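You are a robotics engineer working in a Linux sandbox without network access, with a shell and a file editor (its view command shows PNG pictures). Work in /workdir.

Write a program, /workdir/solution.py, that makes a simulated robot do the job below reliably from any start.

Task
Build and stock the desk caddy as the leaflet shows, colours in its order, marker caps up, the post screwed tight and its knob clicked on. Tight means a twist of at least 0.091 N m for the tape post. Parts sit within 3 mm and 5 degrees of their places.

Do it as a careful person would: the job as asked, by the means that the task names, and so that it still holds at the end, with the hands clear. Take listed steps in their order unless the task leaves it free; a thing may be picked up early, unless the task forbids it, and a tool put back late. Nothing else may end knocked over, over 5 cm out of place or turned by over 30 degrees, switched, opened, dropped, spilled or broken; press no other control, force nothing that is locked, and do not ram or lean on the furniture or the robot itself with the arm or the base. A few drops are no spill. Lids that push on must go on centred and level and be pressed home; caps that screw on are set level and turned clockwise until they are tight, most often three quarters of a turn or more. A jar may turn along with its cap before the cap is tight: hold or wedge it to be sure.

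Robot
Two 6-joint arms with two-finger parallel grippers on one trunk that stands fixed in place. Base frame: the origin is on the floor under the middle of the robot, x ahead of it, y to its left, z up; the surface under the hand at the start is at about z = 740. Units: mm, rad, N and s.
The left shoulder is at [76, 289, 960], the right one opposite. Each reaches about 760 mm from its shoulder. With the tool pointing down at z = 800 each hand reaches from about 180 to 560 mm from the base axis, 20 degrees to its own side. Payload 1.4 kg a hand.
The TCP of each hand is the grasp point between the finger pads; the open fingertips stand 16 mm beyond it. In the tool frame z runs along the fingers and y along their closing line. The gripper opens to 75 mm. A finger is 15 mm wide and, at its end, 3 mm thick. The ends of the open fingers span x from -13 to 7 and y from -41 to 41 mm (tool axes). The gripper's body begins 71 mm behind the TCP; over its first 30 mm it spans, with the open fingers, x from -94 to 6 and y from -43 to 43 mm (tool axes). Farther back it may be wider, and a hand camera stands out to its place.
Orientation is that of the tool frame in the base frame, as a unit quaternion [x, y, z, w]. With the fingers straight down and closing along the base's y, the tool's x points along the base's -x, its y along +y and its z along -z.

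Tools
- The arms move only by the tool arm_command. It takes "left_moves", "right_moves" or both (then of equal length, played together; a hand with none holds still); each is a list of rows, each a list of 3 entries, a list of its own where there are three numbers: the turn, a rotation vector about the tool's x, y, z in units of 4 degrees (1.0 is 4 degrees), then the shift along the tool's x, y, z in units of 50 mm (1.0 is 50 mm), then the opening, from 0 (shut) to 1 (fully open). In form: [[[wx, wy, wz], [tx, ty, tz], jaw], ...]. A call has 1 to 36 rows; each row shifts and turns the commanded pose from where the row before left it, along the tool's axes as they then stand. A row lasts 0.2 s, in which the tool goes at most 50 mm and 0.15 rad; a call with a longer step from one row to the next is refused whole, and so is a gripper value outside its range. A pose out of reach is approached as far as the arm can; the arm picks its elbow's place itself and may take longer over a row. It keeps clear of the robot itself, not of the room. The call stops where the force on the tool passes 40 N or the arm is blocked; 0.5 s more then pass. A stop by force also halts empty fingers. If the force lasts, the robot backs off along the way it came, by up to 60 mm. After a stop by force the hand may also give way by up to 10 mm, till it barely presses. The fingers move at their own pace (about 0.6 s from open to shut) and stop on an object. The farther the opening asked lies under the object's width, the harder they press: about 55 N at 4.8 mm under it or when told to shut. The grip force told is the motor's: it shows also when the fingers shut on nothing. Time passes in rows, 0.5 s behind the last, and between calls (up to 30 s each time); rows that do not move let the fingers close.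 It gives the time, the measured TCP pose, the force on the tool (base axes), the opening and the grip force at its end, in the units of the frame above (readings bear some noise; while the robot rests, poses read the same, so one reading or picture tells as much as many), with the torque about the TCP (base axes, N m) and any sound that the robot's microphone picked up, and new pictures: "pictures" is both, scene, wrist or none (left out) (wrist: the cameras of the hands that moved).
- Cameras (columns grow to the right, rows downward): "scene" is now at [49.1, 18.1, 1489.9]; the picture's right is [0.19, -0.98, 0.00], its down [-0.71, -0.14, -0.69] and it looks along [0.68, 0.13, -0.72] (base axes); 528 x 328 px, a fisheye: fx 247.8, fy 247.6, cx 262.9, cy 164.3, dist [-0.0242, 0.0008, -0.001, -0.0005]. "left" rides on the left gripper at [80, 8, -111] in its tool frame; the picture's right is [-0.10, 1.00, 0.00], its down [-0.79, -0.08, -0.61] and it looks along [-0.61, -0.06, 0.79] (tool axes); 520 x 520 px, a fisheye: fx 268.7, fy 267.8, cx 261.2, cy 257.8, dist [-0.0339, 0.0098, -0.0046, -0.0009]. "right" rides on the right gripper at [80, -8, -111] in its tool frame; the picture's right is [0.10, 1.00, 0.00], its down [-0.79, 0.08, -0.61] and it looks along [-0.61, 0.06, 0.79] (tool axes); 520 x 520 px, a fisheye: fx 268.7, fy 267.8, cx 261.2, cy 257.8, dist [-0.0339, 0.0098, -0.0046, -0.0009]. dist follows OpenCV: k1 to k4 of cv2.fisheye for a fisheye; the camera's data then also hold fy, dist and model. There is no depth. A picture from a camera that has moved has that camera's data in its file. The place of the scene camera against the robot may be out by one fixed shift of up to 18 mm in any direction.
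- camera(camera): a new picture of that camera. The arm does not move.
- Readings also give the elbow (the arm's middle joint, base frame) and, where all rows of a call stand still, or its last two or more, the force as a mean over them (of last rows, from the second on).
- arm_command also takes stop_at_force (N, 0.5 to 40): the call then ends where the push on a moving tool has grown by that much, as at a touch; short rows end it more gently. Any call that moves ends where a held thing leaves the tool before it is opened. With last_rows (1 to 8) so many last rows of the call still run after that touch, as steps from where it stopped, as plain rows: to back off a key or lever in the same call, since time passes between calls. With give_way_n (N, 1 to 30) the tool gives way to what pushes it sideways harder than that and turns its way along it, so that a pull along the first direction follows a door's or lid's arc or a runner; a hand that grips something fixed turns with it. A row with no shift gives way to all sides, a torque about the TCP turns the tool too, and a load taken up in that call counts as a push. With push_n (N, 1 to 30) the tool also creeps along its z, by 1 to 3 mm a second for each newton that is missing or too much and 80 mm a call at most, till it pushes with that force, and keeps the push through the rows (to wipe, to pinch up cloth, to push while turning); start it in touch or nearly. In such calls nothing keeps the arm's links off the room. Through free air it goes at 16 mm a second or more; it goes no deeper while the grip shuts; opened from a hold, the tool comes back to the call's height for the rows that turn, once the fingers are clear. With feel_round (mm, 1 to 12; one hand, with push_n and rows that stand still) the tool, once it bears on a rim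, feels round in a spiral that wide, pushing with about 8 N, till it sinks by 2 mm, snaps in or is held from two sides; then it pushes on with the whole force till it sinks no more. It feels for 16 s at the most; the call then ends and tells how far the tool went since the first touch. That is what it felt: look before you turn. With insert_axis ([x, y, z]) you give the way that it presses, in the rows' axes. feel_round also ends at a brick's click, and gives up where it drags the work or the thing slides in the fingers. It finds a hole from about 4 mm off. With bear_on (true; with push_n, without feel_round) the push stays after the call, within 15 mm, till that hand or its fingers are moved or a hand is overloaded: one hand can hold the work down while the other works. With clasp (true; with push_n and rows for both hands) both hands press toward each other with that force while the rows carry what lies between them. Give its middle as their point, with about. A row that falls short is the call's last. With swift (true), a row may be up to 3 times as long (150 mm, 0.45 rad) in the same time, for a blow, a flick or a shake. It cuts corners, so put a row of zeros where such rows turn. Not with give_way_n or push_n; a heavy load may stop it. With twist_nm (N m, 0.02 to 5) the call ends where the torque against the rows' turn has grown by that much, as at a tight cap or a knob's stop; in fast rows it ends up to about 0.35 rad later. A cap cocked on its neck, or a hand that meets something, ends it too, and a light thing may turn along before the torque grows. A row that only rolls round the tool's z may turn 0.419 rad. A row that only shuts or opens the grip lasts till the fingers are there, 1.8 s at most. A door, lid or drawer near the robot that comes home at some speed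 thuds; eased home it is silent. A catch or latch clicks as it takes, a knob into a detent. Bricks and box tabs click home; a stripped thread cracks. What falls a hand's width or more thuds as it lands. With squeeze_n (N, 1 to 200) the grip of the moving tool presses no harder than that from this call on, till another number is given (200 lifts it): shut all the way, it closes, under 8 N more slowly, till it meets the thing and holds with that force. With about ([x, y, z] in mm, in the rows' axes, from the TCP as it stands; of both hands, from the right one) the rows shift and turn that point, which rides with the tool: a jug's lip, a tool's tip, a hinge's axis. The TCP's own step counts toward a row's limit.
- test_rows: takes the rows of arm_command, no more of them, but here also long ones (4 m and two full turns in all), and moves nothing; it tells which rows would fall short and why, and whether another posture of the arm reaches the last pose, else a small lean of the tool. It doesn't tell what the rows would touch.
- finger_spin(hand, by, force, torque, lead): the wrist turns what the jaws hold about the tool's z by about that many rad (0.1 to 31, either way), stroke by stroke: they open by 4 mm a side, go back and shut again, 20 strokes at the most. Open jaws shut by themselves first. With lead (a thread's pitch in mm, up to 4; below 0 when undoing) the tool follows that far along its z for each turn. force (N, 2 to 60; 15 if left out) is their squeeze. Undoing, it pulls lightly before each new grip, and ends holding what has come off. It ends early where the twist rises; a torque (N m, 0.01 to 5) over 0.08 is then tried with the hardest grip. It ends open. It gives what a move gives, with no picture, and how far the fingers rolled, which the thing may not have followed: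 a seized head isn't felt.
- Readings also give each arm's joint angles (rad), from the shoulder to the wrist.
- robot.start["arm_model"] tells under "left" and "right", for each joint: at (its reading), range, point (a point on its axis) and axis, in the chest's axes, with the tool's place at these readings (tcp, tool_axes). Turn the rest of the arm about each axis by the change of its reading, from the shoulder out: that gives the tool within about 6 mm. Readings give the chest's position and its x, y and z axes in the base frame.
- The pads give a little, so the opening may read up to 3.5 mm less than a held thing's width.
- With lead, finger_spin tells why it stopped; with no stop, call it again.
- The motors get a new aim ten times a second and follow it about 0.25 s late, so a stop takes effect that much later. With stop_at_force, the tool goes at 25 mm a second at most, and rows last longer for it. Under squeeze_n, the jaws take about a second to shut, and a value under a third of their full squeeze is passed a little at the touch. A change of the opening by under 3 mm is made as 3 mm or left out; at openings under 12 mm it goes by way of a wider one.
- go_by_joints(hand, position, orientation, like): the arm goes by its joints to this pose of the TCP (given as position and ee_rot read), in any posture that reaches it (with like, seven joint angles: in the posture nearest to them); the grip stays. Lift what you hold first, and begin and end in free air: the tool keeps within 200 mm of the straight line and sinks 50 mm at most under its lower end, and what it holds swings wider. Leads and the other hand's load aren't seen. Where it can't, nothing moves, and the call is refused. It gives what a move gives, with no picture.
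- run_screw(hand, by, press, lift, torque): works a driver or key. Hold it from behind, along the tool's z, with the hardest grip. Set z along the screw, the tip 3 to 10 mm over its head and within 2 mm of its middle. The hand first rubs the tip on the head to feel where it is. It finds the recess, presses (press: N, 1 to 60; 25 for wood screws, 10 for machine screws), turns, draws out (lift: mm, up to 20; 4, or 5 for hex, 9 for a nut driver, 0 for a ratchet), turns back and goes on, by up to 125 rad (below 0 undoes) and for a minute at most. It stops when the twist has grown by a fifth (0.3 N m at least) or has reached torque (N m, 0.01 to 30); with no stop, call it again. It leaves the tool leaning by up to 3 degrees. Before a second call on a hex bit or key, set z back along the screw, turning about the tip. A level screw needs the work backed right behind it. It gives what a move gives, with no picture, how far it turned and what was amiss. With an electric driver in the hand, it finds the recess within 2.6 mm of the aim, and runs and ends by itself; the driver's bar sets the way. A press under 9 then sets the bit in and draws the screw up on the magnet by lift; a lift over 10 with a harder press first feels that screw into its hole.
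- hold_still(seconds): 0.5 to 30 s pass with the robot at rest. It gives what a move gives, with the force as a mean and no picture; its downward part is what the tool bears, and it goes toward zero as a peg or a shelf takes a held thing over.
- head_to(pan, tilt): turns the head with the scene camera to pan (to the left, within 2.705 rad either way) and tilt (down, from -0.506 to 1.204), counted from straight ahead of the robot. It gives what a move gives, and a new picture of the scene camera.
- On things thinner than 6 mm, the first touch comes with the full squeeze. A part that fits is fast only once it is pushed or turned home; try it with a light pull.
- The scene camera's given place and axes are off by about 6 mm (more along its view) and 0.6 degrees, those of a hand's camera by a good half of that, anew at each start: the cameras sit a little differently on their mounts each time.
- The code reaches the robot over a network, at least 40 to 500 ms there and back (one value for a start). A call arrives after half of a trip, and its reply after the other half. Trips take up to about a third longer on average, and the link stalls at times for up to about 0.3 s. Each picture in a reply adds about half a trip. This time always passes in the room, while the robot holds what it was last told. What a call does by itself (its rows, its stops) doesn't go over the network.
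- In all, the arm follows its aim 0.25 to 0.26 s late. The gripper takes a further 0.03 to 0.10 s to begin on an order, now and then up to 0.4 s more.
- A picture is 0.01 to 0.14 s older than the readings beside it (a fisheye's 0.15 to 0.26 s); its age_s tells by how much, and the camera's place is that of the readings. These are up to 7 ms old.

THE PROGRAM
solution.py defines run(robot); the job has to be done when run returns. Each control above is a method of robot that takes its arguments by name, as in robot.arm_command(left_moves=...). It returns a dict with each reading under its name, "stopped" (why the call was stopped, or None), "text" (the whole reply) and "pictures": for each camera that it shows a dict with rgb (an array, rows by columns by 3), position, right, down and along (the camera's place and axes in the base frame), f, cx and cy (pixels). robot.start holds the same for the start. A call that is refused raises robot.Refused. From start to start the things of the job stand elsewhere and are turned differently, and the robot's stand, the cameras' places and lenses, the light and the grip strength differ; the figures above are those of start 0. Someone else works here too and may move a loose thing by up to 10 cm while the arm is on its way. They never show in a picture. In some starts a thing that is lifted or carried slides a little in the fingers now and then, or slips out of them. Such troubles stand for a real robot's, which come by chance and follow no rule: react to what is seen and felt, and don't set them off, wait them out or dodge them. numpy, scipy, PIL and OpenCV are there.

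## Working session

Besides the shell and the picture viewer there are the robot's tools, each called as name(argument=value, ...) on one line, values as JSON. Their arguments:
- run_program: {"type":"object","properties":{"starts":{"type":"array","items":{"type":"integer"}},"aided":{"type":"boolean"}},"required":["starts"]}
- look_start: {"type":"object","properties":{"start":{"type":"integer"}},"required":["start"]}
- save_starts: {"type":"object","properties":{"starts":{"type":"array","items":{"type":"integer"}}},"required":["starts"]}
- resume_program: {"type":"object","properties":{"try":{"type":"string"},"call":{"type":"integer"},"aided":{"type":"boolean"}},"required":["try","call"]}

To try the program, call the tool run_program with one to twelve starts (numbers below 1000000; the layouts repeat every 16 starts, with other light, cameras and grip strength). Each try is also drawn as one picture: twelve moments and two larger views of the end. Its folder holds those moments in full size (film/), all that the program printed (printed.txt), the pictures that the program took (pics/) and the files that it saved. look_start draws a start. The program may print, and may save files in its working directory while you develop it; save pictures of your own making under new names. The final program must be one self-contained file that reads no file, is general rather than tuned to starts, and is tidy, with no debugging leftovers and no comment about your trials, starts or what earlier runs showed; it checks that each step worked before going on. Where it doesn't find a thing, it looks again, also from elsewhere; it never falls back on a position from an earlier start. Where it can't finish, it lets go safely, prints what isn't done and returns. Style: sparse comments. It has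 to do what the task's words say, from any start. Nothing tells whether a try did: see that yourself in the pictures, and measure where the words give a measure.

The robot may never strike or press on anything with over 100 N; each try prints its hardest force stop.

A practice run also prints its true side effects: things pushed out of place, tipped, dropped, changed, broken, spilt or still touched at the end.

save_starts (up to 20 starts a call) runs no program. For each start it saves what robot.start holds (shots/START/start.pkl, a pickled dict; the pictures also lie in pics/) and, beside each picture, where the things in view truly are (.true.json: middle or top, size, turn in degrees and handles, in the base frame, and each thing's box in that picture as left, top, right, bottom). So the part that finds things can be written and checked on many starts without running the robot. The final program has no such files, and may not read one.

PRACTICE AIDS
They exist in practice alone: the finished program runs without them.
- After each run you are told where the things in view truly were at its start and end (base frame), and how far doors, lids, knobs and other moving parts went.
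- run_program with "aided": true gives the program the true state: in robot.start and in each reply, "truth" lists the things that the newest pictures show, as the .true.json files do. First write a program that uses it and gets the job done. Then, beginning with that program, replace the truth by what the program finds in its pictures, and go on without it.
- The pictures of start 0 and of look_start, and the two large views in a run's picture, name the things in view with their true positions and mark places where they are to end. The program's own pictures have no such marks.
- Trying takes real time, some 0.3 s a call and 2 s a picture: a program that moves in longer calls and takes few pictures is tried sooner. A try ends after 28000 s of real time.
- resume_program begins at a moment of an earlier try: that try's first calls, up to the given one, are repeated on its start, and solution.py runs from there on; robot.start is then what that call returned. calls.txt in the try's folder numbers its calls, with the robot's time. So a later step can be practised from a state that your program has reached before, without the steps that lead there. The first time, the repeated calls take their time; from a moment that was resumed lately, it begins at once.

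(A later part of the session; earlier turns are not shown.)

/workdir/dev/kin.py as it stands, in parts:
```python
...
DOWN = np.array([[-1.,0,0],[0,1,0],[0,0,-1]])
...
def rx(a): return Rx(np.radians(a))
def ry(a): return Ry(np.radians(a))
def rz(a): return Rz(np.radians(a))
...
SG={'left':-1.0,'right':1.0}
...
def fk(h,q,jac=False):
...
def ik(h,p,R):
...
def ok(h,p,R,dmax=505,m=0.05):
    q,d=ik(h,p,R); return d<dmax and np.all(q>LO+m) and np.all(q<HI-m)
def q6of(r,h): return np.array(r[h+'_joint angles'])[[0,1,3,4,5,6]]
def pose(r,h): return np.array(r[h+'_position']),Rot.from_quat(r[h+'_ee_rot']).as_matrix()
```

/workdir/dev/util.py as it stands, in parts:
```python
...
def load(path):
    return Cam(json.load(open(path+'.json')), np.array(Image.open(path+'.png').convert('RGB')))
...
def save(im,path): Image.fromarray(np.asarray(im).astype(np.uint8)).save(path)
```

run_program(starts=[6,22])

```text
start 6: the program ran to its end; ended at 204 s after 138 calls; force stops 0; side effects: none; picture: runs/005_start6/film.png
truly, at the start (base frame, mm): caddy base middle [485.0, 99.0, 753.0], turned -83.0 degrees; long caddy wall middle [290.0, 134.0, 772.0], turned -79.0 degrees; long caddy wall middle [331.0, 142.0, 772.0], turned -79.0 degrees; caddy cross wall middle [414.0, 409.0, 777.0], turned 27.0 degrees; caddy cross wall middle [431.0, 375.0, 777.0], turned 27.0 degrees; caddy cross wall middle [448.0, 341.0, 777.0], turned 27.0 degrees; caddy cross wall middle [466.0, 307.0, 777.0], turned 27.0 degrees; marker plate middle [290.0, 461.0, 748.0], turned -31.0 degrees; red felt marker middle [530.0, -216.0, 805.0], turned -90.0 degrees; blue felt marker middle [530.0, -124.0, 805.0], turned -90.0 degrees; green felt marker middle [530.0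, -170.0, 805.0], turned -90.0 degrees; yellow memo block middle [310.0, 306.0, 779.0], turned -141.0 degrees; pink memo block middle [636.0, 432.0, 779.0], turned -93.0 degrees; purple tape roll middle [354.0, -86.0, 747.0], turned 179.0 degrees; orange tape roll middle [281.0, -94.0, 747.0], turned 48.0 degrees; black tape roll middle [656.0, -209.0, 747.0], turned -94.0 degrees
truly, at the end (base frame, mm): caddy base middle [485.0, 99.0, 753.0], turned -83.0 degrees; long caddy wall middle [290.0, 134.0, 772.0], turned -79.0 degrees; long caddy wall middle [331.0, 142.0, 772.0], turned -79.0 degrees; caddy cross wall middle [414.0, 409.0, 777.0], turned 27.0 degrees; caddy cross wall middle [431.0, 375.0, 777.0], turned 27.0 degrees; caddy cross wall middle [448.0, 341.0, 777.0], turned 27.0 degrees; caddy cross wall middle [466.0, 307.0, 777.0], turned 27.0 degrees; marker plate middle [290.0, 461.0, 748.0], turned -31.0 degrees; red felt marker middle [530.0, -216.0, 805.0], turned -90.0 degrees; blue felt marker middle [530.0, -124.0, 805.0], turned -90.0 degrees; green felt marker middle [530.0, -170.0, 805.0], turned -90.0 degrees; yellow memo block middle [310.0, 306.0, 779.0], turned -141.0 degrees; pink memo block middle [636.0, 432.0, 779.0], turned -93.0 degrees; purple tape roll middle [354.0, -86.0, 747.0], turned 179.0 degrees; orange tape roll middle [281.0, -94.0, 747.0], turned 48.0 degrees; black tape roll middle [656.0, -209.0, 747.0], turned -94.0 degrees
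{'left': (array([0.15790992, 0.19242405, 1.81334864, 1.13581996, 1.57079633,
       0.15790992]), np.float64(364.696930516568)), 'right': (array([0.15790992, 0.19242405, 1.81334864, 1.13581996, 1.57079633,
       0.15790992]), np.float64(364.696930516568))}
{'left': (array([0.20461891, 0.29232823, 1.82641511, 0.58669035, 1.58350964,
       0.02726863]), np.float64(362.3033331257841)), 'right': (array([ 0.6387988 ,  0.57442596,  1.48214111,  1.08502558,  1.57079633,
       -0.7574646 ]), np.float64(419.91666439005945))}
{'left': (array([ 0.56093806,  0.52019769,  1.54762893,  0.96770701,  1.43192342,
       -0.91520869]), np.float64(409.86481299749454)), 'right': (array([-0.07055929,  0.52594254,  1.47424041,  0.7931438 ,  1.54668131,
       -0.06631691]), np.float64(421.09917085394704))}

start 22: the program ran to its end; ended at 166 s after 138 calls; force stops 0; side effects: none; picture: runs/005_start22/film.png
truly, at the start (base frame, mm): caddy base middle [485.0, 99.0, 753.0], turned -83.0 degrees; long caddy wall middle [290.0, 134.0, 772.0], turned -79.0 degrees; long caddy wall middle [331.0, 142.0, 772.0], turned -79.0 degrees; caddy cross wall middle [414.0, 409.0, 777.0], turned 27.0 degrees; caddy cross wall middle [431.0, 375.0, 777.0], turned 27.0 degrees; caddy cross wall middle [448.0, 341.0, 777.0], turned 27.0 degrees; caddy cross wall middle [466.0, 307.0, 777.0], turned 27.0 degrees; marker plate middle [290.0, 461.0, 748.0], turned -31.0 degrees; red felt marker middle [530.0, -216.0, 805.0], turned -90.0 degrees; blue felt marker middle [530.0, -124.0, 805.0], turned -90.0 degrees; green felt marker middle [530.0, -170.0, 805.0], turned -90.0 degrees; yellow memo block middle [310.0, 306.0, 779.0], turned -141.0 degrees; pink memo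 block middle [636.0, 432.0, 779.0], turned -93.0 degrees; purple tape roll middle [354.0, -86.0, 747.0], turned 179.0 degrees; orange tape roll middle [281.0, -94.0, 747.0], turned 48.0 degrees; black tape roll middle [656.0, -209.0, 747.0], turned -94.0 degrees
truly, at the end (base frame, mm): caddy base middle [485.0, 99.0, 753.0], turned -83.0 degrees; long caddy wall middle [290.0, 134.0, 772.0], turned -79.0 degrees; long caddy wall middle [331.0, 142.0, 772.0], turned -79.0 degrees; caddy cross wall middle [414.0, 409.0, 777.0], turned 27.0 degrees; caddy cross wall middle [431.0, 375.0, 777.0], turned 27.0 degrees; caddy cross wall middle [448.0, 341.0, 777.0], turned 27.0 degrees; caddy cross wall middle [466.0, 307.0, 777.0], turned 27.0 degrees; marker plate middle [290.0, 461.0, 748.0], turned -31.0 degrees; red felt marker middle [530.0, -216.0, 805.0], turned -90.0 degrees; blue felt marker middle [530.0, -124.0, 805.0], turned -90.0 degrees; green felt marker middle [530.0, -170.0, 805.0], turned -90.0 degrees; yellow memo block middle [310.0, 306.0, 779.0], turned -141.0 degrees; pink memo block middle [636.0, 432.0, 779.0], turned -93.0 degrees; purple tape roll middle [354.0, -86.0, 747.0], turned 179.0 degrees; orange tape roll middle [281.0, -94.0, 747.0], turned 48.0 degrees; black tape roll middle [656.0, -209.0, 747.0], turned -94.0 degrees
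{'left': (array([0.15790992, 0.19242405, 1.81334864, 1.13581996, 1.57079633,
       0.15790992]), np.float64(364.696930516568)), 'right': (array([0.15790992, 0.19242405, 1.81334864, 1.13581996, 1.57079633,
       0.15790992]), np.float64(364.696930516568))}
{'left': (array([0.20461891, 0.29232823, 1.82641511, 0.58669035, 1.58350964,
       0.02726863]), np.float64(362.3033331257841)), 'right': (array([ 0.6387988 ,  0.57442596,  1.48214111,  1.08502558,  1.57079633,
       -0.7574646 ]), np.float64(419.91666439005945))}
{'left': (array([ 0.56093806,  0.52019769,  1.54762893,  0.96770701,  1.43192342,
       -0.91520869]), np.float64(409.86481299749454)), 'right': (array([-0.07055929,  0.52594254,  1.47424041,  0.7931438 ,  1.54668131,
       -0.06631691]), np.float64(421.09917085394704))}
```

```bash
cd /workdir; cat > dev/plot.py <<'EOF'
import numpy as np, cv2
from PIL import Image
COL=[(200,0,0),(0,120,0),(0,0,220),(200,120,0),(150,0,150),(0,150,150),(0,0,0)]
def panel(series,w=300,h=200,title='',line=False,ylim=None,xlim=None):
    im=np.full((h,w,3),255,np.uint8)
    xs=np.concatenate([np.ravel(s[0]) for s in series]); ys=np.concatenate([np.ravel(s[1]) for s in series])
    x0,x1=xlim or (np.nanmin(xs),np.nanmax(xs)); y0,y1=ylim or (np.nanmin(ys),np.nanmax(ys))
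    x1+=1e-9;y1+=1e-9
    f=lambda x,y:(int(5+(x-x0)/(x1-x0)*(w-10)),int(h-5-(y-y0)/(y1-y0)*(h-25)))
    cv2.line(im,f(x0,0),f(x1,0),(200,200,200)); cv2.line(im,f(0,y0),f(0,y1),(200,200,200))
    for k,(X,Y) in enumerate(series):
        pts=[f(x,y) for x,y in zip(X,Y) if np.isfinite(x+y)]
        if line: cv2.polylines(im,[np.array(pts)],False,COL[k%7])
        else:
            for p in pts: cv2.circle(im,p,2,COL[k%7],-1)
    cv2.putText(im,f'{title} x{x0:.3g}..{x1:.3g} y{y0:.3g}..{y1:.3g}',(3,12),0,0.38,(0,0,0))
    cv2.rectangle(im,(0,0),(w-1,h-1),(0,0,0))
    return im
def grid(ps,n,path):
    ps=list(ps)
    while len(ps)%n: ps.append(ps[0]*0)
    Image.fromarray(np.vstack([np.hstack(ps[i:i+n]) for i in range(0,len(ps),n)]).astype(np.uint8)).save(path)
EOF
python3 -c "
import pickle,sys; sys.path.insert(0,'dev')
from kin import *
from plot import *
np.set_printoptions(precision=3,suppress=True,linewidth=160)
ps=[]
for run in ('005_start6','005_start22'):
  L=pickle.load(open(f'runs/{run}/log.pkl','rb'))
  for h in SG:
    C=np.array([ik(h,*c[h])[0] for t,c,r in L]); Q=np.array([q6of(r,h) for t,c,r in L]); T=np.array([t for t,c,r in L])
    for j in range(6):
        ps.append(panel([(1000*(C[1:,j]-Q[:-1,j])[T[1:]==p],1000*(C[1:,j]-Q[1:,j])[T[1:]==p]) for p in ('p0','p1','p2')],title=f'{h} j{j+1}',w=280,h=220))
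grid(ps,6,'tmp/a.png')
"
```

```text
(no output)
```

View /workdir/tmp/a.png

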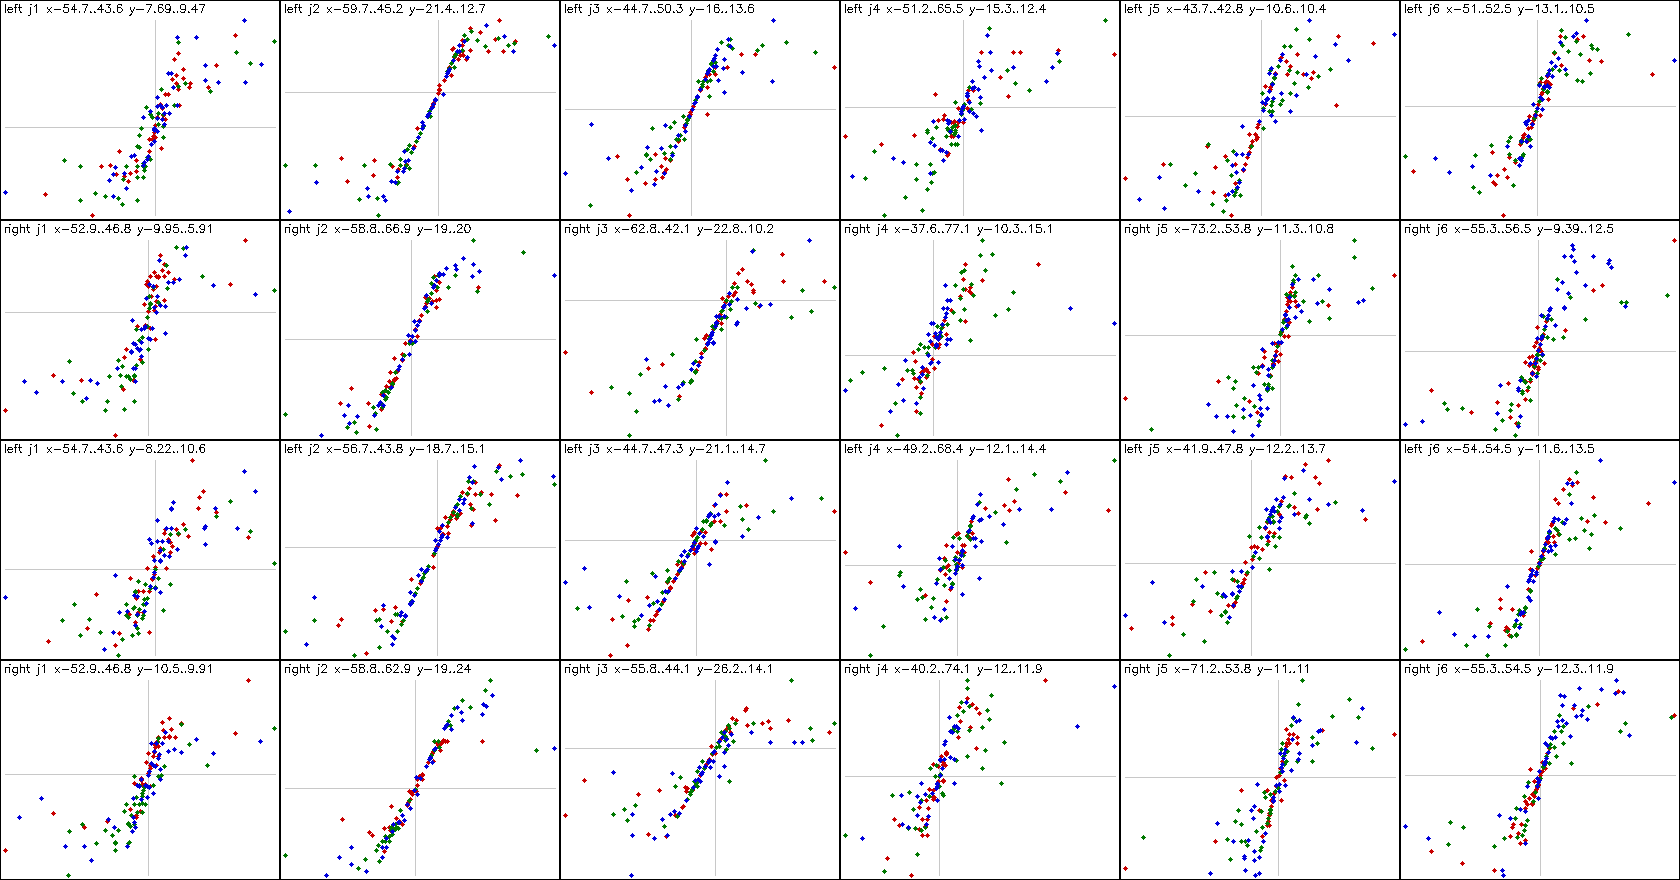

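```bash
cd /workdir; python3 -c "
import pickle,sys; sys.path.insert(0,'dev')
from kin import *
from plot import *
np.set_printoptions(precision=1,suppress=True,linewidth=200)
ps=[];ps2=[]
for run in ('005_start6',):
  L=pickle.load(open(f'runs/{run}/log.pkl','rb'))
  for h in SG:
    C=np.array([ik(h,*c[h])[0] for t,c,r in L]); Q=np.array([q6of(r,h) for t,c,r in L]); T=np.array([t for t,c,r in L])
    tau=np.array([fk(h,q,True)[2].T@np.r_[np.array(r.get(h+'_mean force',r[h+'_force']))/1000,r[h+'_wrist_torque']] for q,(t,c,r) in zip(Q,L)])
    for j in range(6):
        ps.append(panel([(1000*(C[:,j]-Q[:,j])[T==p],tau[T==p,j]) for p in ('p0','p1','p2')],title=f'{h} j{j+1}',w=280,h=220))
    for j in range(6):
        n=np.arange(1,46)
        ps2.append(panel([(n,1000*(C[n,j]-C[0,j])),(n,1000*(Q[n,j]-C[0,j]))],title=f'{h} j{j+1}',w=280,h=220,line=True))
grid(ps+ps2,6,'tmp/a.png')
"
```

```text
(no output)
```

View /workdir/tmp/a.png

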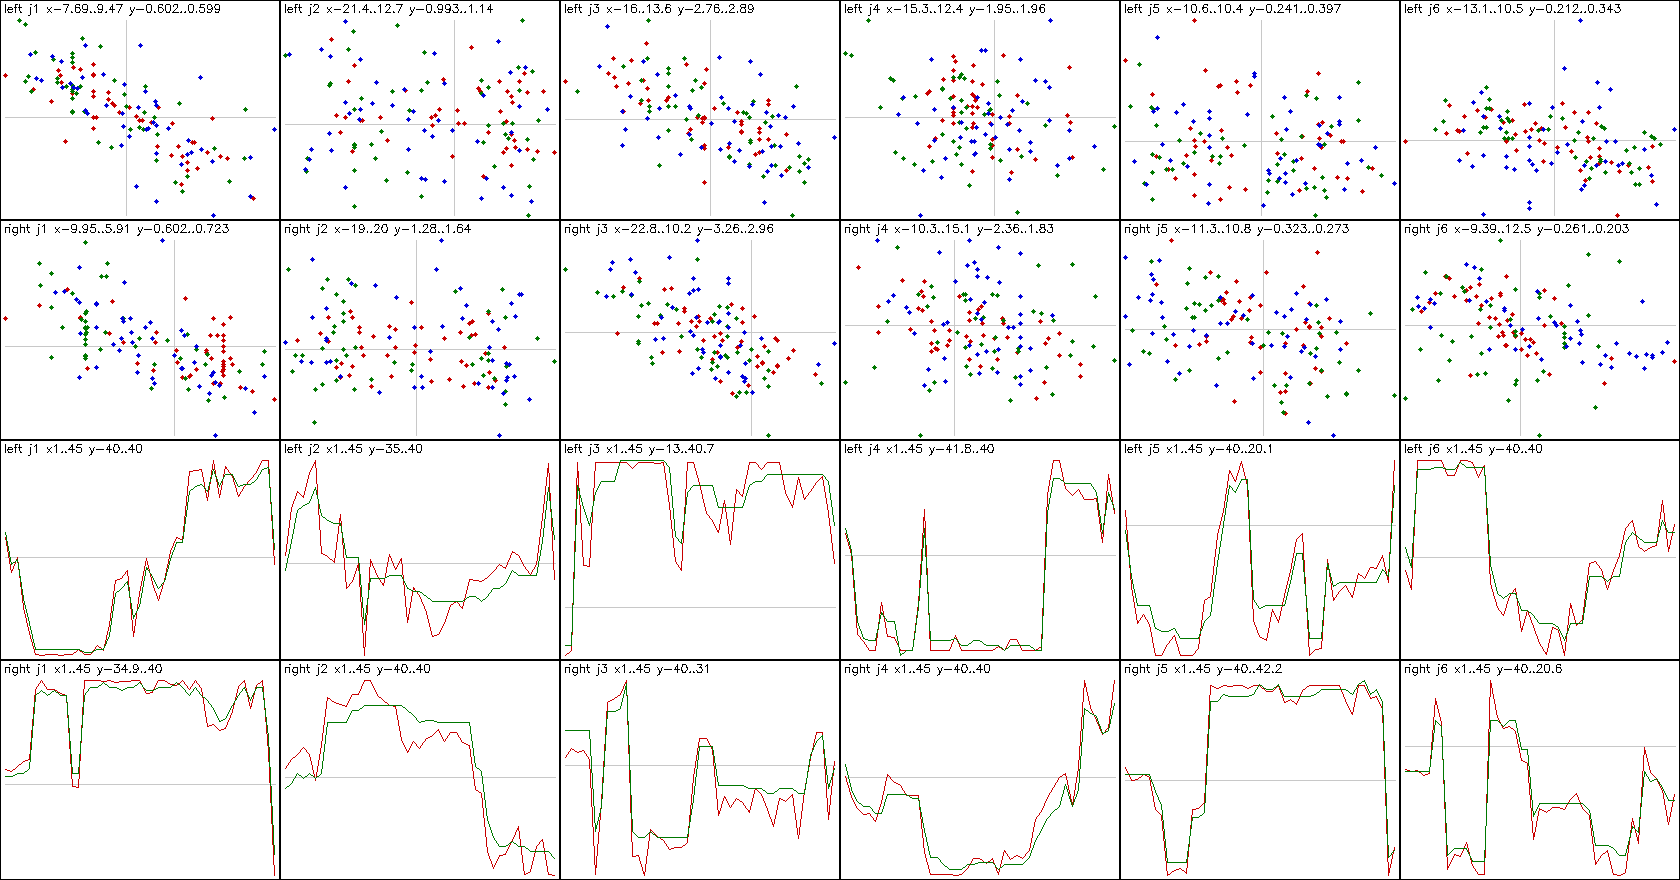

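```bash
cd /workdir; python3 -c "
import pickle,sys; sys.path.insert(0,'dev')
from kin import *
np.set_printoptions(precision=2,suppress=True,linewidth=200)
L=pickle.load(open(f'runs/005_start6/log.pkl','rb'))
for h in ('left',):
  for p in ('p0','p2'):
    S=[(c,r) for t,c,r in L if t==p and h+'_mean force' in r]
    C=np.array([ik(h,*c[h])[0] for c,r in S]); Q=np.array([q6of(r,h) for c,r in S])
    W=np.array([np.r_[r[h+'_mean force'],r[h+'_wrist_torque']] for c,r in S])
    A=np.c_[(C-Q)*1000,np.ones(len(C))]
    X=np.linalg.lstsq(A,W,rcond=None)[0]
    print(h,p,len(S),'std',W.std(0),'res',(W-A@X).std(0))
    J=fk(h,Q.mean(0),True)[2].copy(); J[:3]/=1000
    print((J.T@X[:6].T)*1000)
    print(np.linalg.inv(J).T)
    print(X.T)
"
cat > dev/explib.py <<'EOF'
from kin import *
import pickle
class X:
    def __init__(s,robot):
        s.robot=robot; s.r=robot.start; s.log=[]
        s.cmd={h:pose(robot.start,h) for h in SG}; s.jaw={h:1.0 for h in SG}
    def path(s,paths,still=0,tag='',**kw):
        for h,P in paths.items():
            rows=[]
            for p,R in P:
                p0,R0=s.cmd[h]
                rows.append([list(np.degrees(Rot.from_matrix(R0.T@R).as_rotvec())/4),list(R0.T@(p-p0)/50),s.jaw[h]]); s.cmd[h]=(p,R)
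            kw[h+'_moves']=rows+[[[0,0,0],[0,0,0],s.jaw[h]]]*still
        s.r=s.robot.arm_command(**kw); s.log.append((tag,dict(s.cmd),s.r)); return s.r
    def go(s,tg,v=30,still=2,tag='',**kw):
        n=1
        for h,(p,R) in tg.items():
            p0,R0=s.cmd[h]
            n=int(max(n,np.ceil(np.linalg.norm(p-p0)/v),np.ceil(Rot.from_matrix(R0.T@R).magnitude()/0.12)))
        paths={}
        for h,(p,R) in tg.items():
            p0,R0=s.cmd[h]; w=Rot.from_matrix(R0.T@R).as_rotvec()
            paths[h]=[(p0+(p-p0)*t,R0@Rot.from_rotvec(w*t).as_matrix()) for t in np.arange(1,n+1)/n]
        return s.path(paths,still,tag,**kw)
    def done(s): pickle.dump(s.log,open('log.pkl','wb'))
EOF
cat > solution.py <<'EOF'
import sys; sys.path.insert(0,'/workdir/dev')
from explib import *
def run(robot):
    x=X(robot); rng=np.random.default_rng(2)
    P={'left':(np.array([430,150,860.]),rz(-10)@ry(-15)@DOWN),'right':(np.array([430,-80,870.]),rz(80)@DOWN)}
    x.go({h:(P[h][0]+[-50,0,60],P[h][1]) for h in P}); x.go(P)
    q0={h:ik(h,*P[h])[0] for h in P}
    a=list(np.arange(0,31,1.5))+list(np.arange(30,-16,-1.5))
    for t in a: x.path({h:[fk(h,q0[h]+t*1e-3)] for h in P},tag='ramp')
    band=np.array([5,14,11,6,7,7])*1e-3
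    for k,amps in enumerate([[2,-1.7,1.4,-1.2,1,-.8,.6,-.4,0],[2.5,-2.2,2,-1.8,1.6,-1.5,1.4,-1.3,1.2,-1.1,1,-.9,.8,-.7,.6,-.5,0]]):
        for i in range(12):
            q={h:q0[h]+rng.normal(0,0.015,6) for h in P}
            x.path({h:[fk(h,q[h]+band*t) for t in amps] for h in P},tag=f'dither{k}',still=2)
    x.done()
EOF
```

```text
left p0 25 std [2.23 0.86 0.97 0.03 0.03 0.04] res [1.13 0.46 0.45 0.02 0.02 0.02]
[[-48.81  -0.43  -0.94  -1.51  -1.97   2.03]
 [ -2.81 -10.24 -43.78  -1.31  -2.83  -9.95]
 [-11.29  33.19 -88.08 -12.47  -5.34 -29.49]
 [ -7.05  40.76 -41.16 -17.86  -1.02 -16.45]
 [ 28.91   1.23  -2.04   1.94  -5.79   1.26]
 [ -6.07  -1.72   1.4   -1.8    1.05  -5.66]]
[[-0.48  3.66 -4.4   0.76  0.01 -0.48]
 [-3.13 -0.54  0.65 -0.05  0.03 -3.13]
 [-0.   -0.84 -3.05  3.89  0.   -0.  ]
 [ 0.52  0.13 -0.17  0.18  0.98  0.53]
 [-0.08  0.92 -0.91  0.99 -0.15 -0.08]
 [-0.14 -0.04  0.05 -0.03 -0.01  0.86]]
[[ 0.06 -0.15  0.2   0.04  0.01  0.08 -0.03]
 [ 0.17  0.03 -0.03  0.    0.   -0.   -0.07]
 [ 0.01  0.07  0.15 -0.03  0.01  0.03 -0.04]
 [ 0.    0.   -0.   -0.   -0.01 -0.    0.  ]
 [ 0.    0.   -0.   -0.01  0.    0.    0.  ]
 [ 0.   -0.   -0.   -0.    0.   -0.01 -0.  ]]
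left p2 26 std [1.92 1.31 1.24 0.03 0.03 0.04] res [1.29 0.72 0.48 0.02 0.02 0.02]
[[ -48.62    3.49   -0.25   -3.5     4.74  -10.52]
 [  30.02   -1.94  -65.17   -4.65   -0.69  -29.85]
 [  66.48   57.2  -109.43  -22.58   -0.48  -64.3 ]
 [  42.96   55.14  -62.4   -21.89    0.67  -42.39]
 [  22.63   -2.43    4.22    2.04   -4.4     6.35]
 [   1.63    7.44  -10.16   -3.47   -1.26  -11.22]]
[[-1.34  3.23 -4.98  1.97 -0.09 -1.35]
 [-2.12 -1.91  2.93 -0.69 -0.15 -2.14]
 [-0.   -1.07 -2.47  3.54 -0.   -0.  ]
 [ 0.36  0.49 -0.7   0.7   0.87  0.31]
 [-0.23  0.79 -1.2   1.29 -0.55 -0.19]
 [-0.04 -0.01  0.02 -0.16  0.07  0.97]]
[[-0.09 -0.2   0.23  0.06 -0.    0.17 -0.71]
 [ 0.2   0.11 -0.13 -0.03 -0.01 -0.06  0.35]
 [-0.04  0.06  0.12 -0.02  0.    0.04 -0.14]
 [ 0.   -0.    0.   -0.   -0.   -0.   -0.02]
 [-0.   -0.   -0.   -0.    0.    0.    0.  ]
 [-0.   -0.   -0.    0.   -0.   -0.    0.  ]]
```

run_program(starts=[6])

```text
start 6: the program crashed; ended at 121 s after 72 calls; force stops 0; side effects: none; picture: runs/006_start6/film.png
truly, at the start (base frame, mm): caddy base middle [485.0, 99.0, 753.0], turned -83.0 degrees; long caddy wall middle [290.0, 134.0, 772.0], turned -79.0 degrees; long caddy wall middle [331.0, 142.0, 772.0], turned -79.0 degrees; caddy cross wall middle [414.0, 409.0, 777.0], turned 27.0 degrees; caddy cross wall middle [431.0, 375.0, 777.0], turned 27.0 degrees; caddy cross wall middle [448.0, 341.0, 777.0], turned 27.0 degrees; caddy cross wall middle [466.0, 307.0, 777.0], turned 27.0 degrees; marker plate middle [290.0, 461.0, 748.0], turned -31.0 degrees; red felt marker middle [530.0, -216.0, 805.0], turned -90.0 degrees; blue felt marker middle [530.0, -124.0, 805.0], turned -90.0 degrees; green felt marker middle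 [530.0, -170.0, 805.0], turned -90.0 degrees; yellow memo block middle [310.0, 306.0, 779.0], turned -141.0 degrees; pink memo block middle [636.0, 432.0, 779.0], turned -93.0 degrees; purple tape roll middle [354.0, -86.0, 747.0], turned 179.0 degrees; orange tape roll middle [281.0, -94.0, 747.0], turned 48.0 degrees; black tape roll middle [656.0, -209.0, 747.0], turned -94.0 degrees
truly, at the end (base frame, mm): caddy base middle [485.0, 99.0, 753.0], turned -83.0 degrees; long caddy wall middle [290.0, 134.0, 772.0], turned -79.0 degrees; long caddy wall middle [331.0, 142.0, 772.0], turned -79.0 degrees; caddy cross wall middle [414.0, 409.0, 777.0], turned 27.0 degrees; caddy cross wall middle [431.0, 375.0, 777.0], turned 27.0 degrees; caddy cross wall middle [448.0, 341.0, 777.0], turned 27.0 degrees; caddy cross wall middle [466.0, 307.0, 777.0], turned 27.0 degrees; marker plate middle [290.0, 461.0, 748.0], turned -31.0 degrees; red felt marker middle [530.0, -216.0, 805.0], turned -90.0 degrees; blue felt marker middle [530.0, -124.0, 805.0], turned -90.0 degrees; green felt marker middle [530.0, -170.0, 805.0], turned -90.0 degrees; yellow memo block middle [310.0, 306.0, 779.0], turned -141.0 degrees; purple tape roll middle [354.0, -86.0, 747.0], turned 179.0 degrees; orange tape roll middle [281.0, -94.0, 747.0], turned 48.0 degrees; black tape roll middle [656.0, -209.0, 747.0], turned -94.0 degrees; white tape roll middle [373.0, -219.0, 747.0], turned -179.0 degrees
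Traceback (most recent call last):
  File "solution.py", line 14, in run
    x.path({h:[fk(h,q[h]+band*t) for t in amps] for h in P},tag=f'dither{k}',still=2)
    ~~~~~~^^^^^^^^^^^^^^^^^^^^^^^^^^^^^^^^^^^^^^^^^^^^^^^^^^^^^^^^^^^^^^^^^^^^^^^^^^^
  File "/workdir/dev/explib.py", line 14, in path
    s.r=s.robot.arm_command(**kw); s.log.append((tag,dict(s.cmd),s.r)); return s.r
        ~~~~~~~~~~~~~~~~~~~^^^^^^
Refused: row 2 steps farther than a row can; nothing moved
```

```bash
cd /workdir; python3 -c "
import pickle,sys; sys.path.insert(0,'dev')
from kin import *
from plot import *
np.set_printoptions(precision=1,suppress=True,linewidth=200)
ps=[]
L=pickle.load(open(f'runs/006_start6/log.pkl','rb'))
for h in SG:
    C=np.array([ik(h,*c[h])[0] for t,c,r in L]); Q=np.array([q6of(r,h) for t,c,r in L]); T=np.array([t for t,c,r in L])
    n=np.where(T=='ramp')[0]
    for j in range(6):
        ps.append(panel([(n,1000*(C[n,j]-C[1,j])),(n,1000*(Q[n,j]-C[1,j]))],title=f'{h} j{j+1}',w=280,h=240,line=True))
    for d in ('dither0','dither1'):
        E=1000*(C-Q)[T==d]; D=np.array([pose(r,h)[0]-c[h][0] for t,c,r in L if t==d])
        print(h,d,E.mean(0),E.std(0),D.mean(0),D.std(0))
grid(ps,6,'tmp/a.png')
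"
```

```text
Traceback (most recent call last):
  File "<string>", line 7, in <module>
    L=pickle.load(open(f'runs/006_start6/log.pkl','rb'))
                  ~~~~^^^^^^^^^^^^^^^^^^^^^^^^^^^^^^^^^
FileNotFoundError: [Errno 2] No such file or directory: 'runs/006_start6/log.pkl'
```

View /workdir/tmp/a.png

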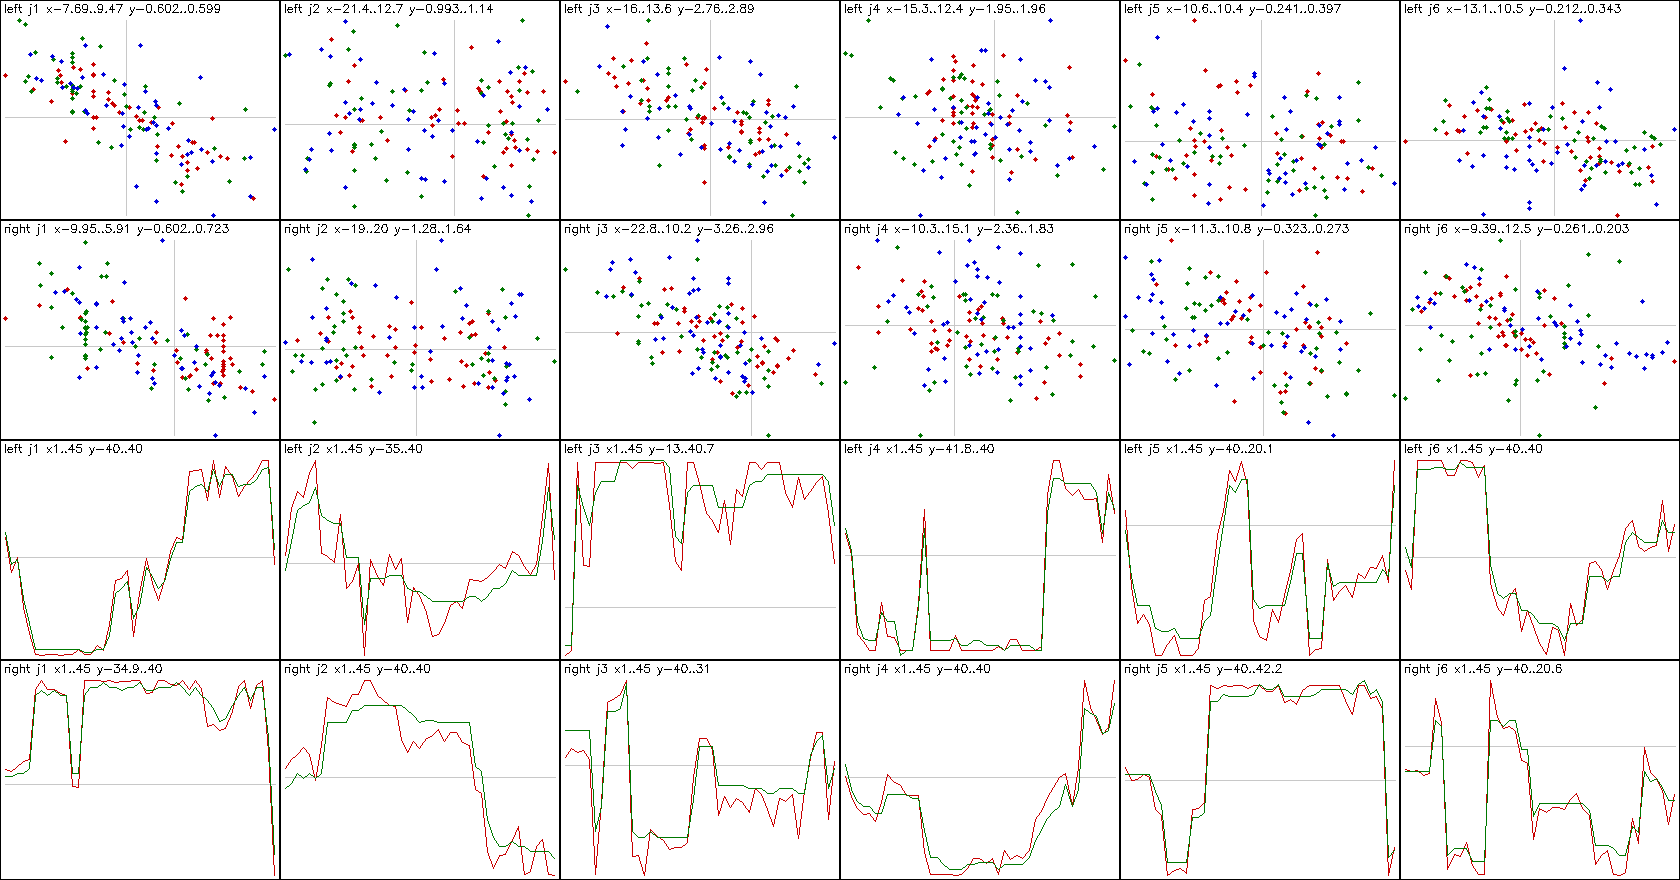

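```bash
cd /workdir; cat > solution.py <<'EOF'
import sys; sys.path.insert(0,'/workdir/dev')
from explib import *
def run(robot):
    x=X(robot); rng=np.random.default_rng(2)
    try:
        P={'left':(np.array([430,150,860.]),rz(-10)@ry(-15)@DOWN),'right':(np.array([430,-80,870.]),rz(80)@DOWN)}
        x.go({h:(P[h][0]+[-50,0,60],P[h][1]) for h in P}); x.go(P)
        q0={h:ik(h,*P[h])[0] for h in P}
        a=list(np.arange(0,31,1.5))+list(np.arange(30,-16,-1.5))
        for t in a: x.path({h:[fk(h,q0[h]+t*1e-3)] for h in P},tag='ramp')
        band=np.array([5,14,-11,6,7,7])*1e-3
        for k,amps in enumerate([[2,-1.7,1.4,-1.2,1,-.8,.6,-.4,0],[2.5,-2.2,2,-1.8,1.6,-1.5,1.4,-1.3,1.2,-1.1,1,-.9,.8,-.7,.6,-.5,0]]):
            for i in range(12):
                q={h:q0[h]+rng.normal(0,0.015,6) for h in P}
                x.path({h:[fk(h,q[h]+band*t) for t in amps] for h in P},tag=f'dither{k}',still=2)
    finally: x.done()
EOF
```

```text
(no output)
```

run_program(starts=[6])

```text
start 6: the program ran to its end; ended at 153 s after 78 calls; force stops 0; side effects: none; picture: runs/007_start6/film.png
truly, at the start (base frame, mm): caddy base middle [485.0, 99.0, 753.0], turned -83.0 degrees; long caddy wall middle [290.0, 134.0, 772.0], turned -79.0 degrees; long caddy wall middle [331.0, 142.0, 772.0], turned -79.0 degrees; caddy cross wall middle [414.0, 409.0, 777.0], turned 27.0 degrees; caddy cross wall middle [431.0, 375.0, 777.0], turned 27.0 degrees; caddy cross wall middle [448.0, 341.0, 777.0], turned 27.0 degrees; caddy cross wall middle [466.0, 307.0, 777.0], turned 27.0 degrees; marker plate middle [290.0, 461.0, 748.0], turned -31.0 degrees; red felt marker middle [530.0, -216.0, 805.0], turned -90.0 degrees; blue felt marker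 middle [530.0, -124.0, 805.0], turned -90.0 degrees; green felt marker middle [530.0, -170.0, 805.0], turned -90.0 degrees; yellow memo block middle [310.0, 306.0, 779.0], turned -141.0 degrees; pink memo block middle [636.0, 432.0, 779.0], turned -93.0 degrees; purple tape roll middle [354.0, -86.0, 747.0], turned 179.0 degrees; orange tape roll middle [281.0, -94.0, 747.0], turned 48.0 degrees; black tape roll middle [656.0, -209.0, 747.0], turned -94.0 degrees
truly, at the end (base frame, mm): caddy base middle [485.0, 99.0, 753.0], turned -83.0 degrees; long caddy wall middle [290.0, 134.0, 772.0], turned -79.0 degrees; long caddy wall middle [331.0, 142.0, 772.0], turned -79.0 degrees; caddy cross wall middle [414.0, 409.0, 777.0], turned 27.0 degrees; caddy cross wall middle [431.0, 375.0, 777.0], turned 27.0 degrees; caddy cross wall middle [448.0, 341.0, 777.0], turned 27.0 degrees; caddy cross wall middle [466.0, 307.0, 777.0], turned 27.0 degrees; marker plate middle [290.0, 461.0, 748.0], turned -31.0 degrees; red felt marker middle [530.0, -216.0, 805.0], turned -90.0 degrees; blue felt marker middle [530.0, -124.0, 805.0], turned -90.0 degrees; green felt marker middle [530.0, -170.0, 805.0], turned -90.0 degrees; yellow memo block middle [310.0, 306.0, 779.0], turned -141.0 degrees; purple tape roll middle [354.0, -86.0, 747.0], turned 179.0 degrees; orange tape roll middle [281.0, -94.0, 747.0], turned 48.0 degrees; black tape roll middle [656.0, -209.0, 747.0], turned -94.0 degrees; white tape roll middle [373.0, -219.0, 747.0], turned -179.0 degrees
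```

```bash
cd /workdir; python3 -c "
import pickle,sys; sys.path.insert(0,'dev')
from kin import *
from plot import *
np.set_printoptions(precision=1,suppress=True,linewidth=200)
ps=[]
L=pickle.load(open(f'runs/007_start6/log.pkl','rb'))
for h in SG:
    C=np.array([ik(h,*c[h])[0] for t,c,r in L]); Q=np.array([q6of(r,h) for t,c,r in L]); T=np.array([t for t,c,r in L])
    n=np.where(T=='ramp')[0]
    for j in range(6):
        ps.append(panel([(n,1000*(C[n,j]-C[1,j])),(n,1000*(Q[n,j]-C[1,j]))],title=f'{h} j{j+1}',w=280,h=240,line=True))
    for d in ('dither0','dither1'):
        E=1000*(C-Q)[T==d]; D=np.array([pose(r,h)[0]-c[h][0] for t,c,r in L if t==d])
        print(h,d,E.mean(0),E.std(0),D.mean(0),D.std(0))
grid(ps,6,'tmp/a.png')
"
```

```text
left dither0 [-0.4 -5.4  1.1 -1.6 -0.6 -1.4] [1.9 2.8 1.8 2.3 1.7 1.4] [-0.5  0.1 -1.8] [0.4 0.7 1.1]
left dither1 [ 1.2 -7.5  4.6 -3.3  0.1 -1.5] [0.6 1.9 1.7 1.2 1.3 1.6] [ 0.1  0.2 -1.8] [0.5 0.3 0.5]
right dither0 [ 0.  -1.8 -8.6  2.8 -1.4  0. ] [1.6 5.2 3.5 2.7 1.6 2.1] [-1.4 -1.2 -2.7] [0.9 0.8 2.2]
right dither1 [-1.3 -2.5 -3.7  0.  -0.9  0.7] [0.7 2.6 3.1 3.  1.  1.5] [-1.2 -0.3 -1.8] [0.4 0.4 1.1]
```

View /workdir/tmp/a.png

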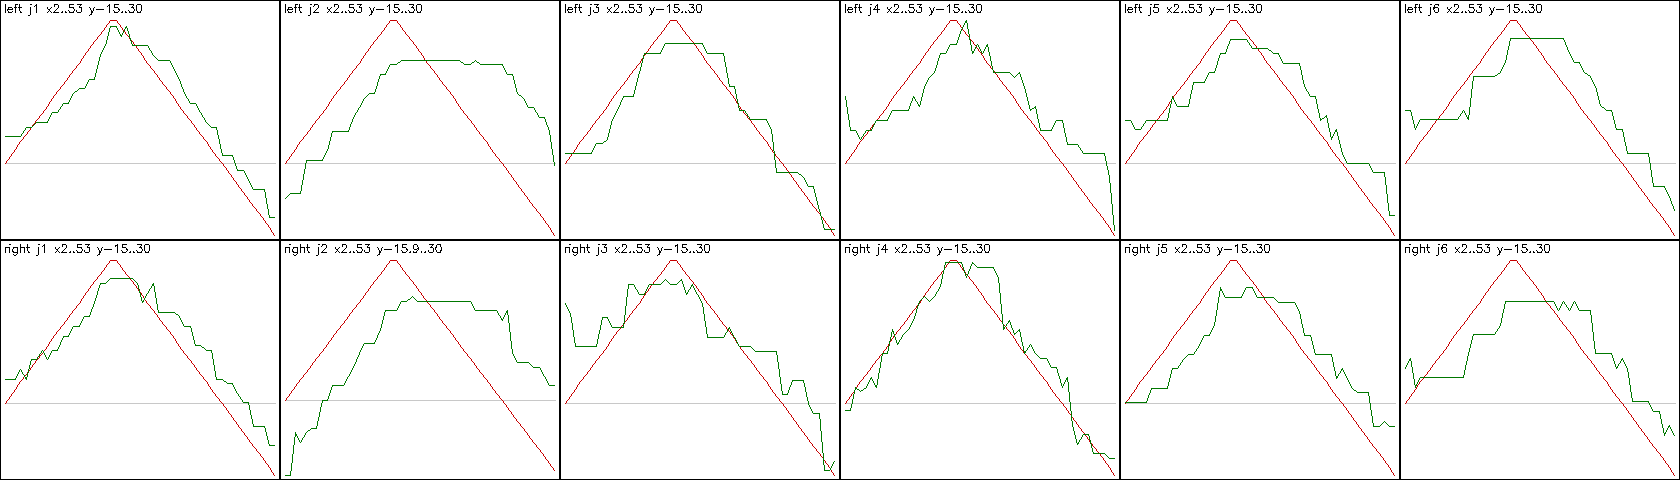

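```bash
cd /workdir
cat > solution.py <<'EOF'
import sys; sys.path.insert(0,'/workdir/dev')
from explib import *
def run(robot):
    x=X(robot); rng=np.random.default_rng(3)
    T={}
    for t in robot.start['truth']: T.setdefault(t['name'],[]).append(t)
    def cen(n): return np.mean([t['centre'] for t in T[n]],0)
    B=cen('caddy base'); LW=cen('long caddy wall'); CW=cen('caddy cross wall')
    tall=[(np.array(t['centre']),t['foot_top_z'][1],max(t['size'][:2])/2) for v in T.values() for t in v]
    def safe(h,p,R):
        if not ok(h,p,R,500,0.08): return False
        pts=np.array([[0,-41,16],[0,41,16],[6,-65,-55],[6,65,-55],[-94,-45,-71],[-94,45,-71],[95,0,-100]])@R.T+p
        if pts[:,2].min()<790: return False
        if np.any(pts[:,0]>B[0]+60+0.577*(pts[:,2]-740)): return False
        for c,top,r in tall:
            if np.any((np.linalg.norm(pts[:,:2]-c[:2],axis=1)<r+70)&(pts[:,2]<top+30)): return False
        return True
    def travel(h,p,R):
        p0,R0=x.cmd[h]; w=Rot.from_matrix(R0.T@R).as_rotvec()
        top=max(p0[2],p[2],890)
        def at(t):
            pp=p0+(p-p0)*t; pp[2]+=(top-pp[2])*min(1,4*t,4*(1-t))
            return pp,R0@Rot.from_rotvec(w*t).as_matrix()
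        n=int(max(4,np.linalg.norm(p-p0)/25,np.linalg.norm(w)/0.12,(top-min(p0[2],p[2]))/8))+1
        P=[at(t) for t in np.arange(1,n+1)/n]
        return P if n<33 and all(safe(h,*a) for a in P) else None
    try:
        home={h:(np.array([300,-400*SG[h],950.]),DOWN) for h in SG}
        x.go(home)
        for h in SG:
            tg=[('base',B,12),('long',LW,6)]+([('cross',CW,6),('plate',cen('marker plate'),3)] if h=='left' else [('marker',cen('green felt marker')-[0,0,30],4)])
            for name,c,n in tg:
                k=0
                for it in range(3000):
                    R=rz(rng.uniform(-30,110)*SG[h])@ry(rng.uniform(-55,5))@rx(rng.uniform(-25,25))@DOWN
                    d=R@np.array([-0.25+rng.uniform(-.15,.15),rng.uniform(-.15,.15),0.97])
                    p=c-d*rng.uniform(170,260)-R@np.array([80,-8*SG[h],-111])
                    if not safe(h,p,R): continue
                    P=travel(h,p,R)
                    if P is None: continue
                    x.path({h:P},still=3,tag=name,pictures='wrist'); k+=1
                    if k==n: break
            P=travel(h,*home[h])
            if P: x.path({h:P})
            else: x.go({h:(x.cmd[h][0]+[-30,0,50],x.cmd[h][1])}); x.go({h:home[h]})
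    finally: x.log.append(('start',None,robot.start)); x.done()
EOF
```

```text
(no output)
```

run_program(starts=[6,0], aided=true)

```text
start 6: the program ran to its end; ended at 174 s after 53 calls; force stops 0; side effects: none; picture: runs/008_start6/film.png
truly, at the start (base frame, mm): caddy base middle [485.0, 99.0, 753.0], turned -83.0 degrees; long caddy wall middle [290.0, 134.0, 772.0], turned -79.0 degrees; long caddy wall middle [331.0, 142.0, 772.0], turned -79.0 degrees; caddy cross wall middle [414.0, 409.0, 777.0], turned 27.0 degrees; caddy cross wall middle [431.0, 375.0, 777.0], turned 27.0 degrees; caddy cross wall middle [448.0, 341.0, 777.0], turned 27.0 degrees; caddy cross wall middle [466.0, 307.0, 777.0], turned 27.0 degrees; marker plate middle [290.0, 461.0, 748.0], turned -31.0 degrees; red felt marker middle [530.0, -216.0, 805.0], turned -90.0 degrees; blue felt marker middle [530.0, -124.0, 805.0], turned -90.0 degrees; green felt marker middle [530.0, -170.0, 805.0], turned -90.0 degrees; yellow memo block middle [310.0, 306.0, 779.0], turned -141.0 degrees; pink memo block middle [636.0, 432.0, 779.0], turned -93.0 degrees; purple tape roll middle [354.0, -86.0, 747.0], turned 179.0 degrees; orange tape roll middle [281.0, -94.0, 747.0], turned 48.0 degrees; black tape roll middle [656.0, -209.0, 747.0], turned -94.0 degrees
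truly, at the end (base frame, mm): caddy base middle [485.0, 99.0, 753.0], turned -83.0 degrees; long caddy wall middle [290.0, 134.0, 772.0], turned -79.0 degrees; long caddy wall middle [331.0, 142.0, 772.0], turned -79.0 degrees; caddy cross wall middle [414.0, 409.0, 777.0], turned 27.0 degrees; caddy cross wall middle [431.0, 375.0, 777.0], turned 27.0 degrees; caddy cross wall middle [448.0, 341.0, 777.0], turned 27.0 degrees; caddy cross wall middle [466.0, 307.0, 777.0], turned 27.0 degrees; marker plate middle [290.0, 461.0, 748.0], turned -31.0 degrees; red felt marker middle [530.0, -216.0, 805.0], turned -90.0 degrees; blue felt marker middle [530.0, -124.0, 805.0], turned -90.0 degrees; green felt marker middle [530.0, -170.0, 805.0], turned -90.0 degrees; yellow memo block middle [310.0, 306.0, 779.0], turned -141.0 degrees; pink memo block middle [636.0, 432.0, 779.0], turned -93.0 degrees; purple tape roll middle [354.0, -86.0, 747.0], turned 179.0 degrees; orange tape roll middle [281.0, -94.0, 747.0], turned 48.0 degrees; black tape roll middle [656.0, -209.0, 747.0], turned -94.0 degrees

start 0: the program ran to its end; ended at 152 s after 52 calls; force stops 0; side effects: none; picture: runs/008_start0/film.png
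truly, at the start (base frame, mm): caddy base middle [405.0, -30.0, 753.0], turned -88.0 degrees; long caddy wall middle [249.0, -31.0, 772.0], turned -103.0 degrees; long caddy wall middle [290.0, -40.0, 772.0], turned -103.0 degrees; caddy cross wall middle [461.0, 276.0, 777.0], turned -4.0 degrees; caddy cross wall middle [459.0, 238.0, 777.0], turned -4.0 degrees; caddy cross wall middle [456.0, 200.0, 777.0], turned -4.0 degrees; caddy cross wall middle [454.0, 162.0, 777.0], turned -4.0 degrees; marker plate middle [402.0, 345.0, 748.0], turned 175.0 degrees; red felt marker middle [480.0, -366.0, 805.0], turned -90.0 degrees; blue felt marker middle [480.0, -274.0, 805.0], turned -90.0 degrees; green felt marker middle [480.0, -320.0, 805.0], turned -90.0 degrees; yellow memo block middle [327.0, -243.0, 779.0], turned 116.0 degrees; pink memo block middle [298.0, 149.0, 779.0], turned -121.0 degrees; purple tape roll middle [396.0, -462.0, 747.0], turned 147.0 degrees; orange tape roll middle [396.0, -242.0, 747.0], turned -128.0 degrees; black tape roll middle [314.0, -467.0, 747.0], turned 156.0 degrees
truly, at the end (base frame, mm): caddy base middle [405.0, -30.0, 753.0], turned -88.0 degrees; long caddy wall middle [249.0, -31.0, 772.0], turned -103.0 degrees; long caddy wall middle [290.0, -40.0, 772.0], turned -103.0 degrees; caddy cross wall middle [461.0, 276.0, 777.0], turned -4.0 degrees; caddy cross wall middle [459.0, 238.0, 777.0], turned -4.0 degrees; caddy cross wall middle [456.0, 200.0, 777.0], turned -4.0 degrees; caddy cross wall middle [454.0, 162.0, 777.0], turned -4.0 degrees; marker plate middle [402.0, 345.0, 748.0], turned 175.0 degrees; red felt marker middle [480.0, -366.0, 805.0], turned -90.0 degrees; blue felt marker middle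 [480.0, -274.0, 805.0], turned -90.0 degrees; green felt marker middle [480.0, -320.0, 805.0], turned -90.0 degrees; yellow memo block middle [327.0, -243.0, 779.0], turned 116.0 degrees; pink memo block middle [298.0, 149.0, 779.0], turned -121.0 degrees; purple tape roll middle [396.0, -462.0, 747.0], turned 147.0 degrees; orange tape roll middle [396.0, -242.0, 747.0], turned -128.0 degrees; black tape roll middle [314.0, -467.0, 747.0], turned 156.0 degrees
```

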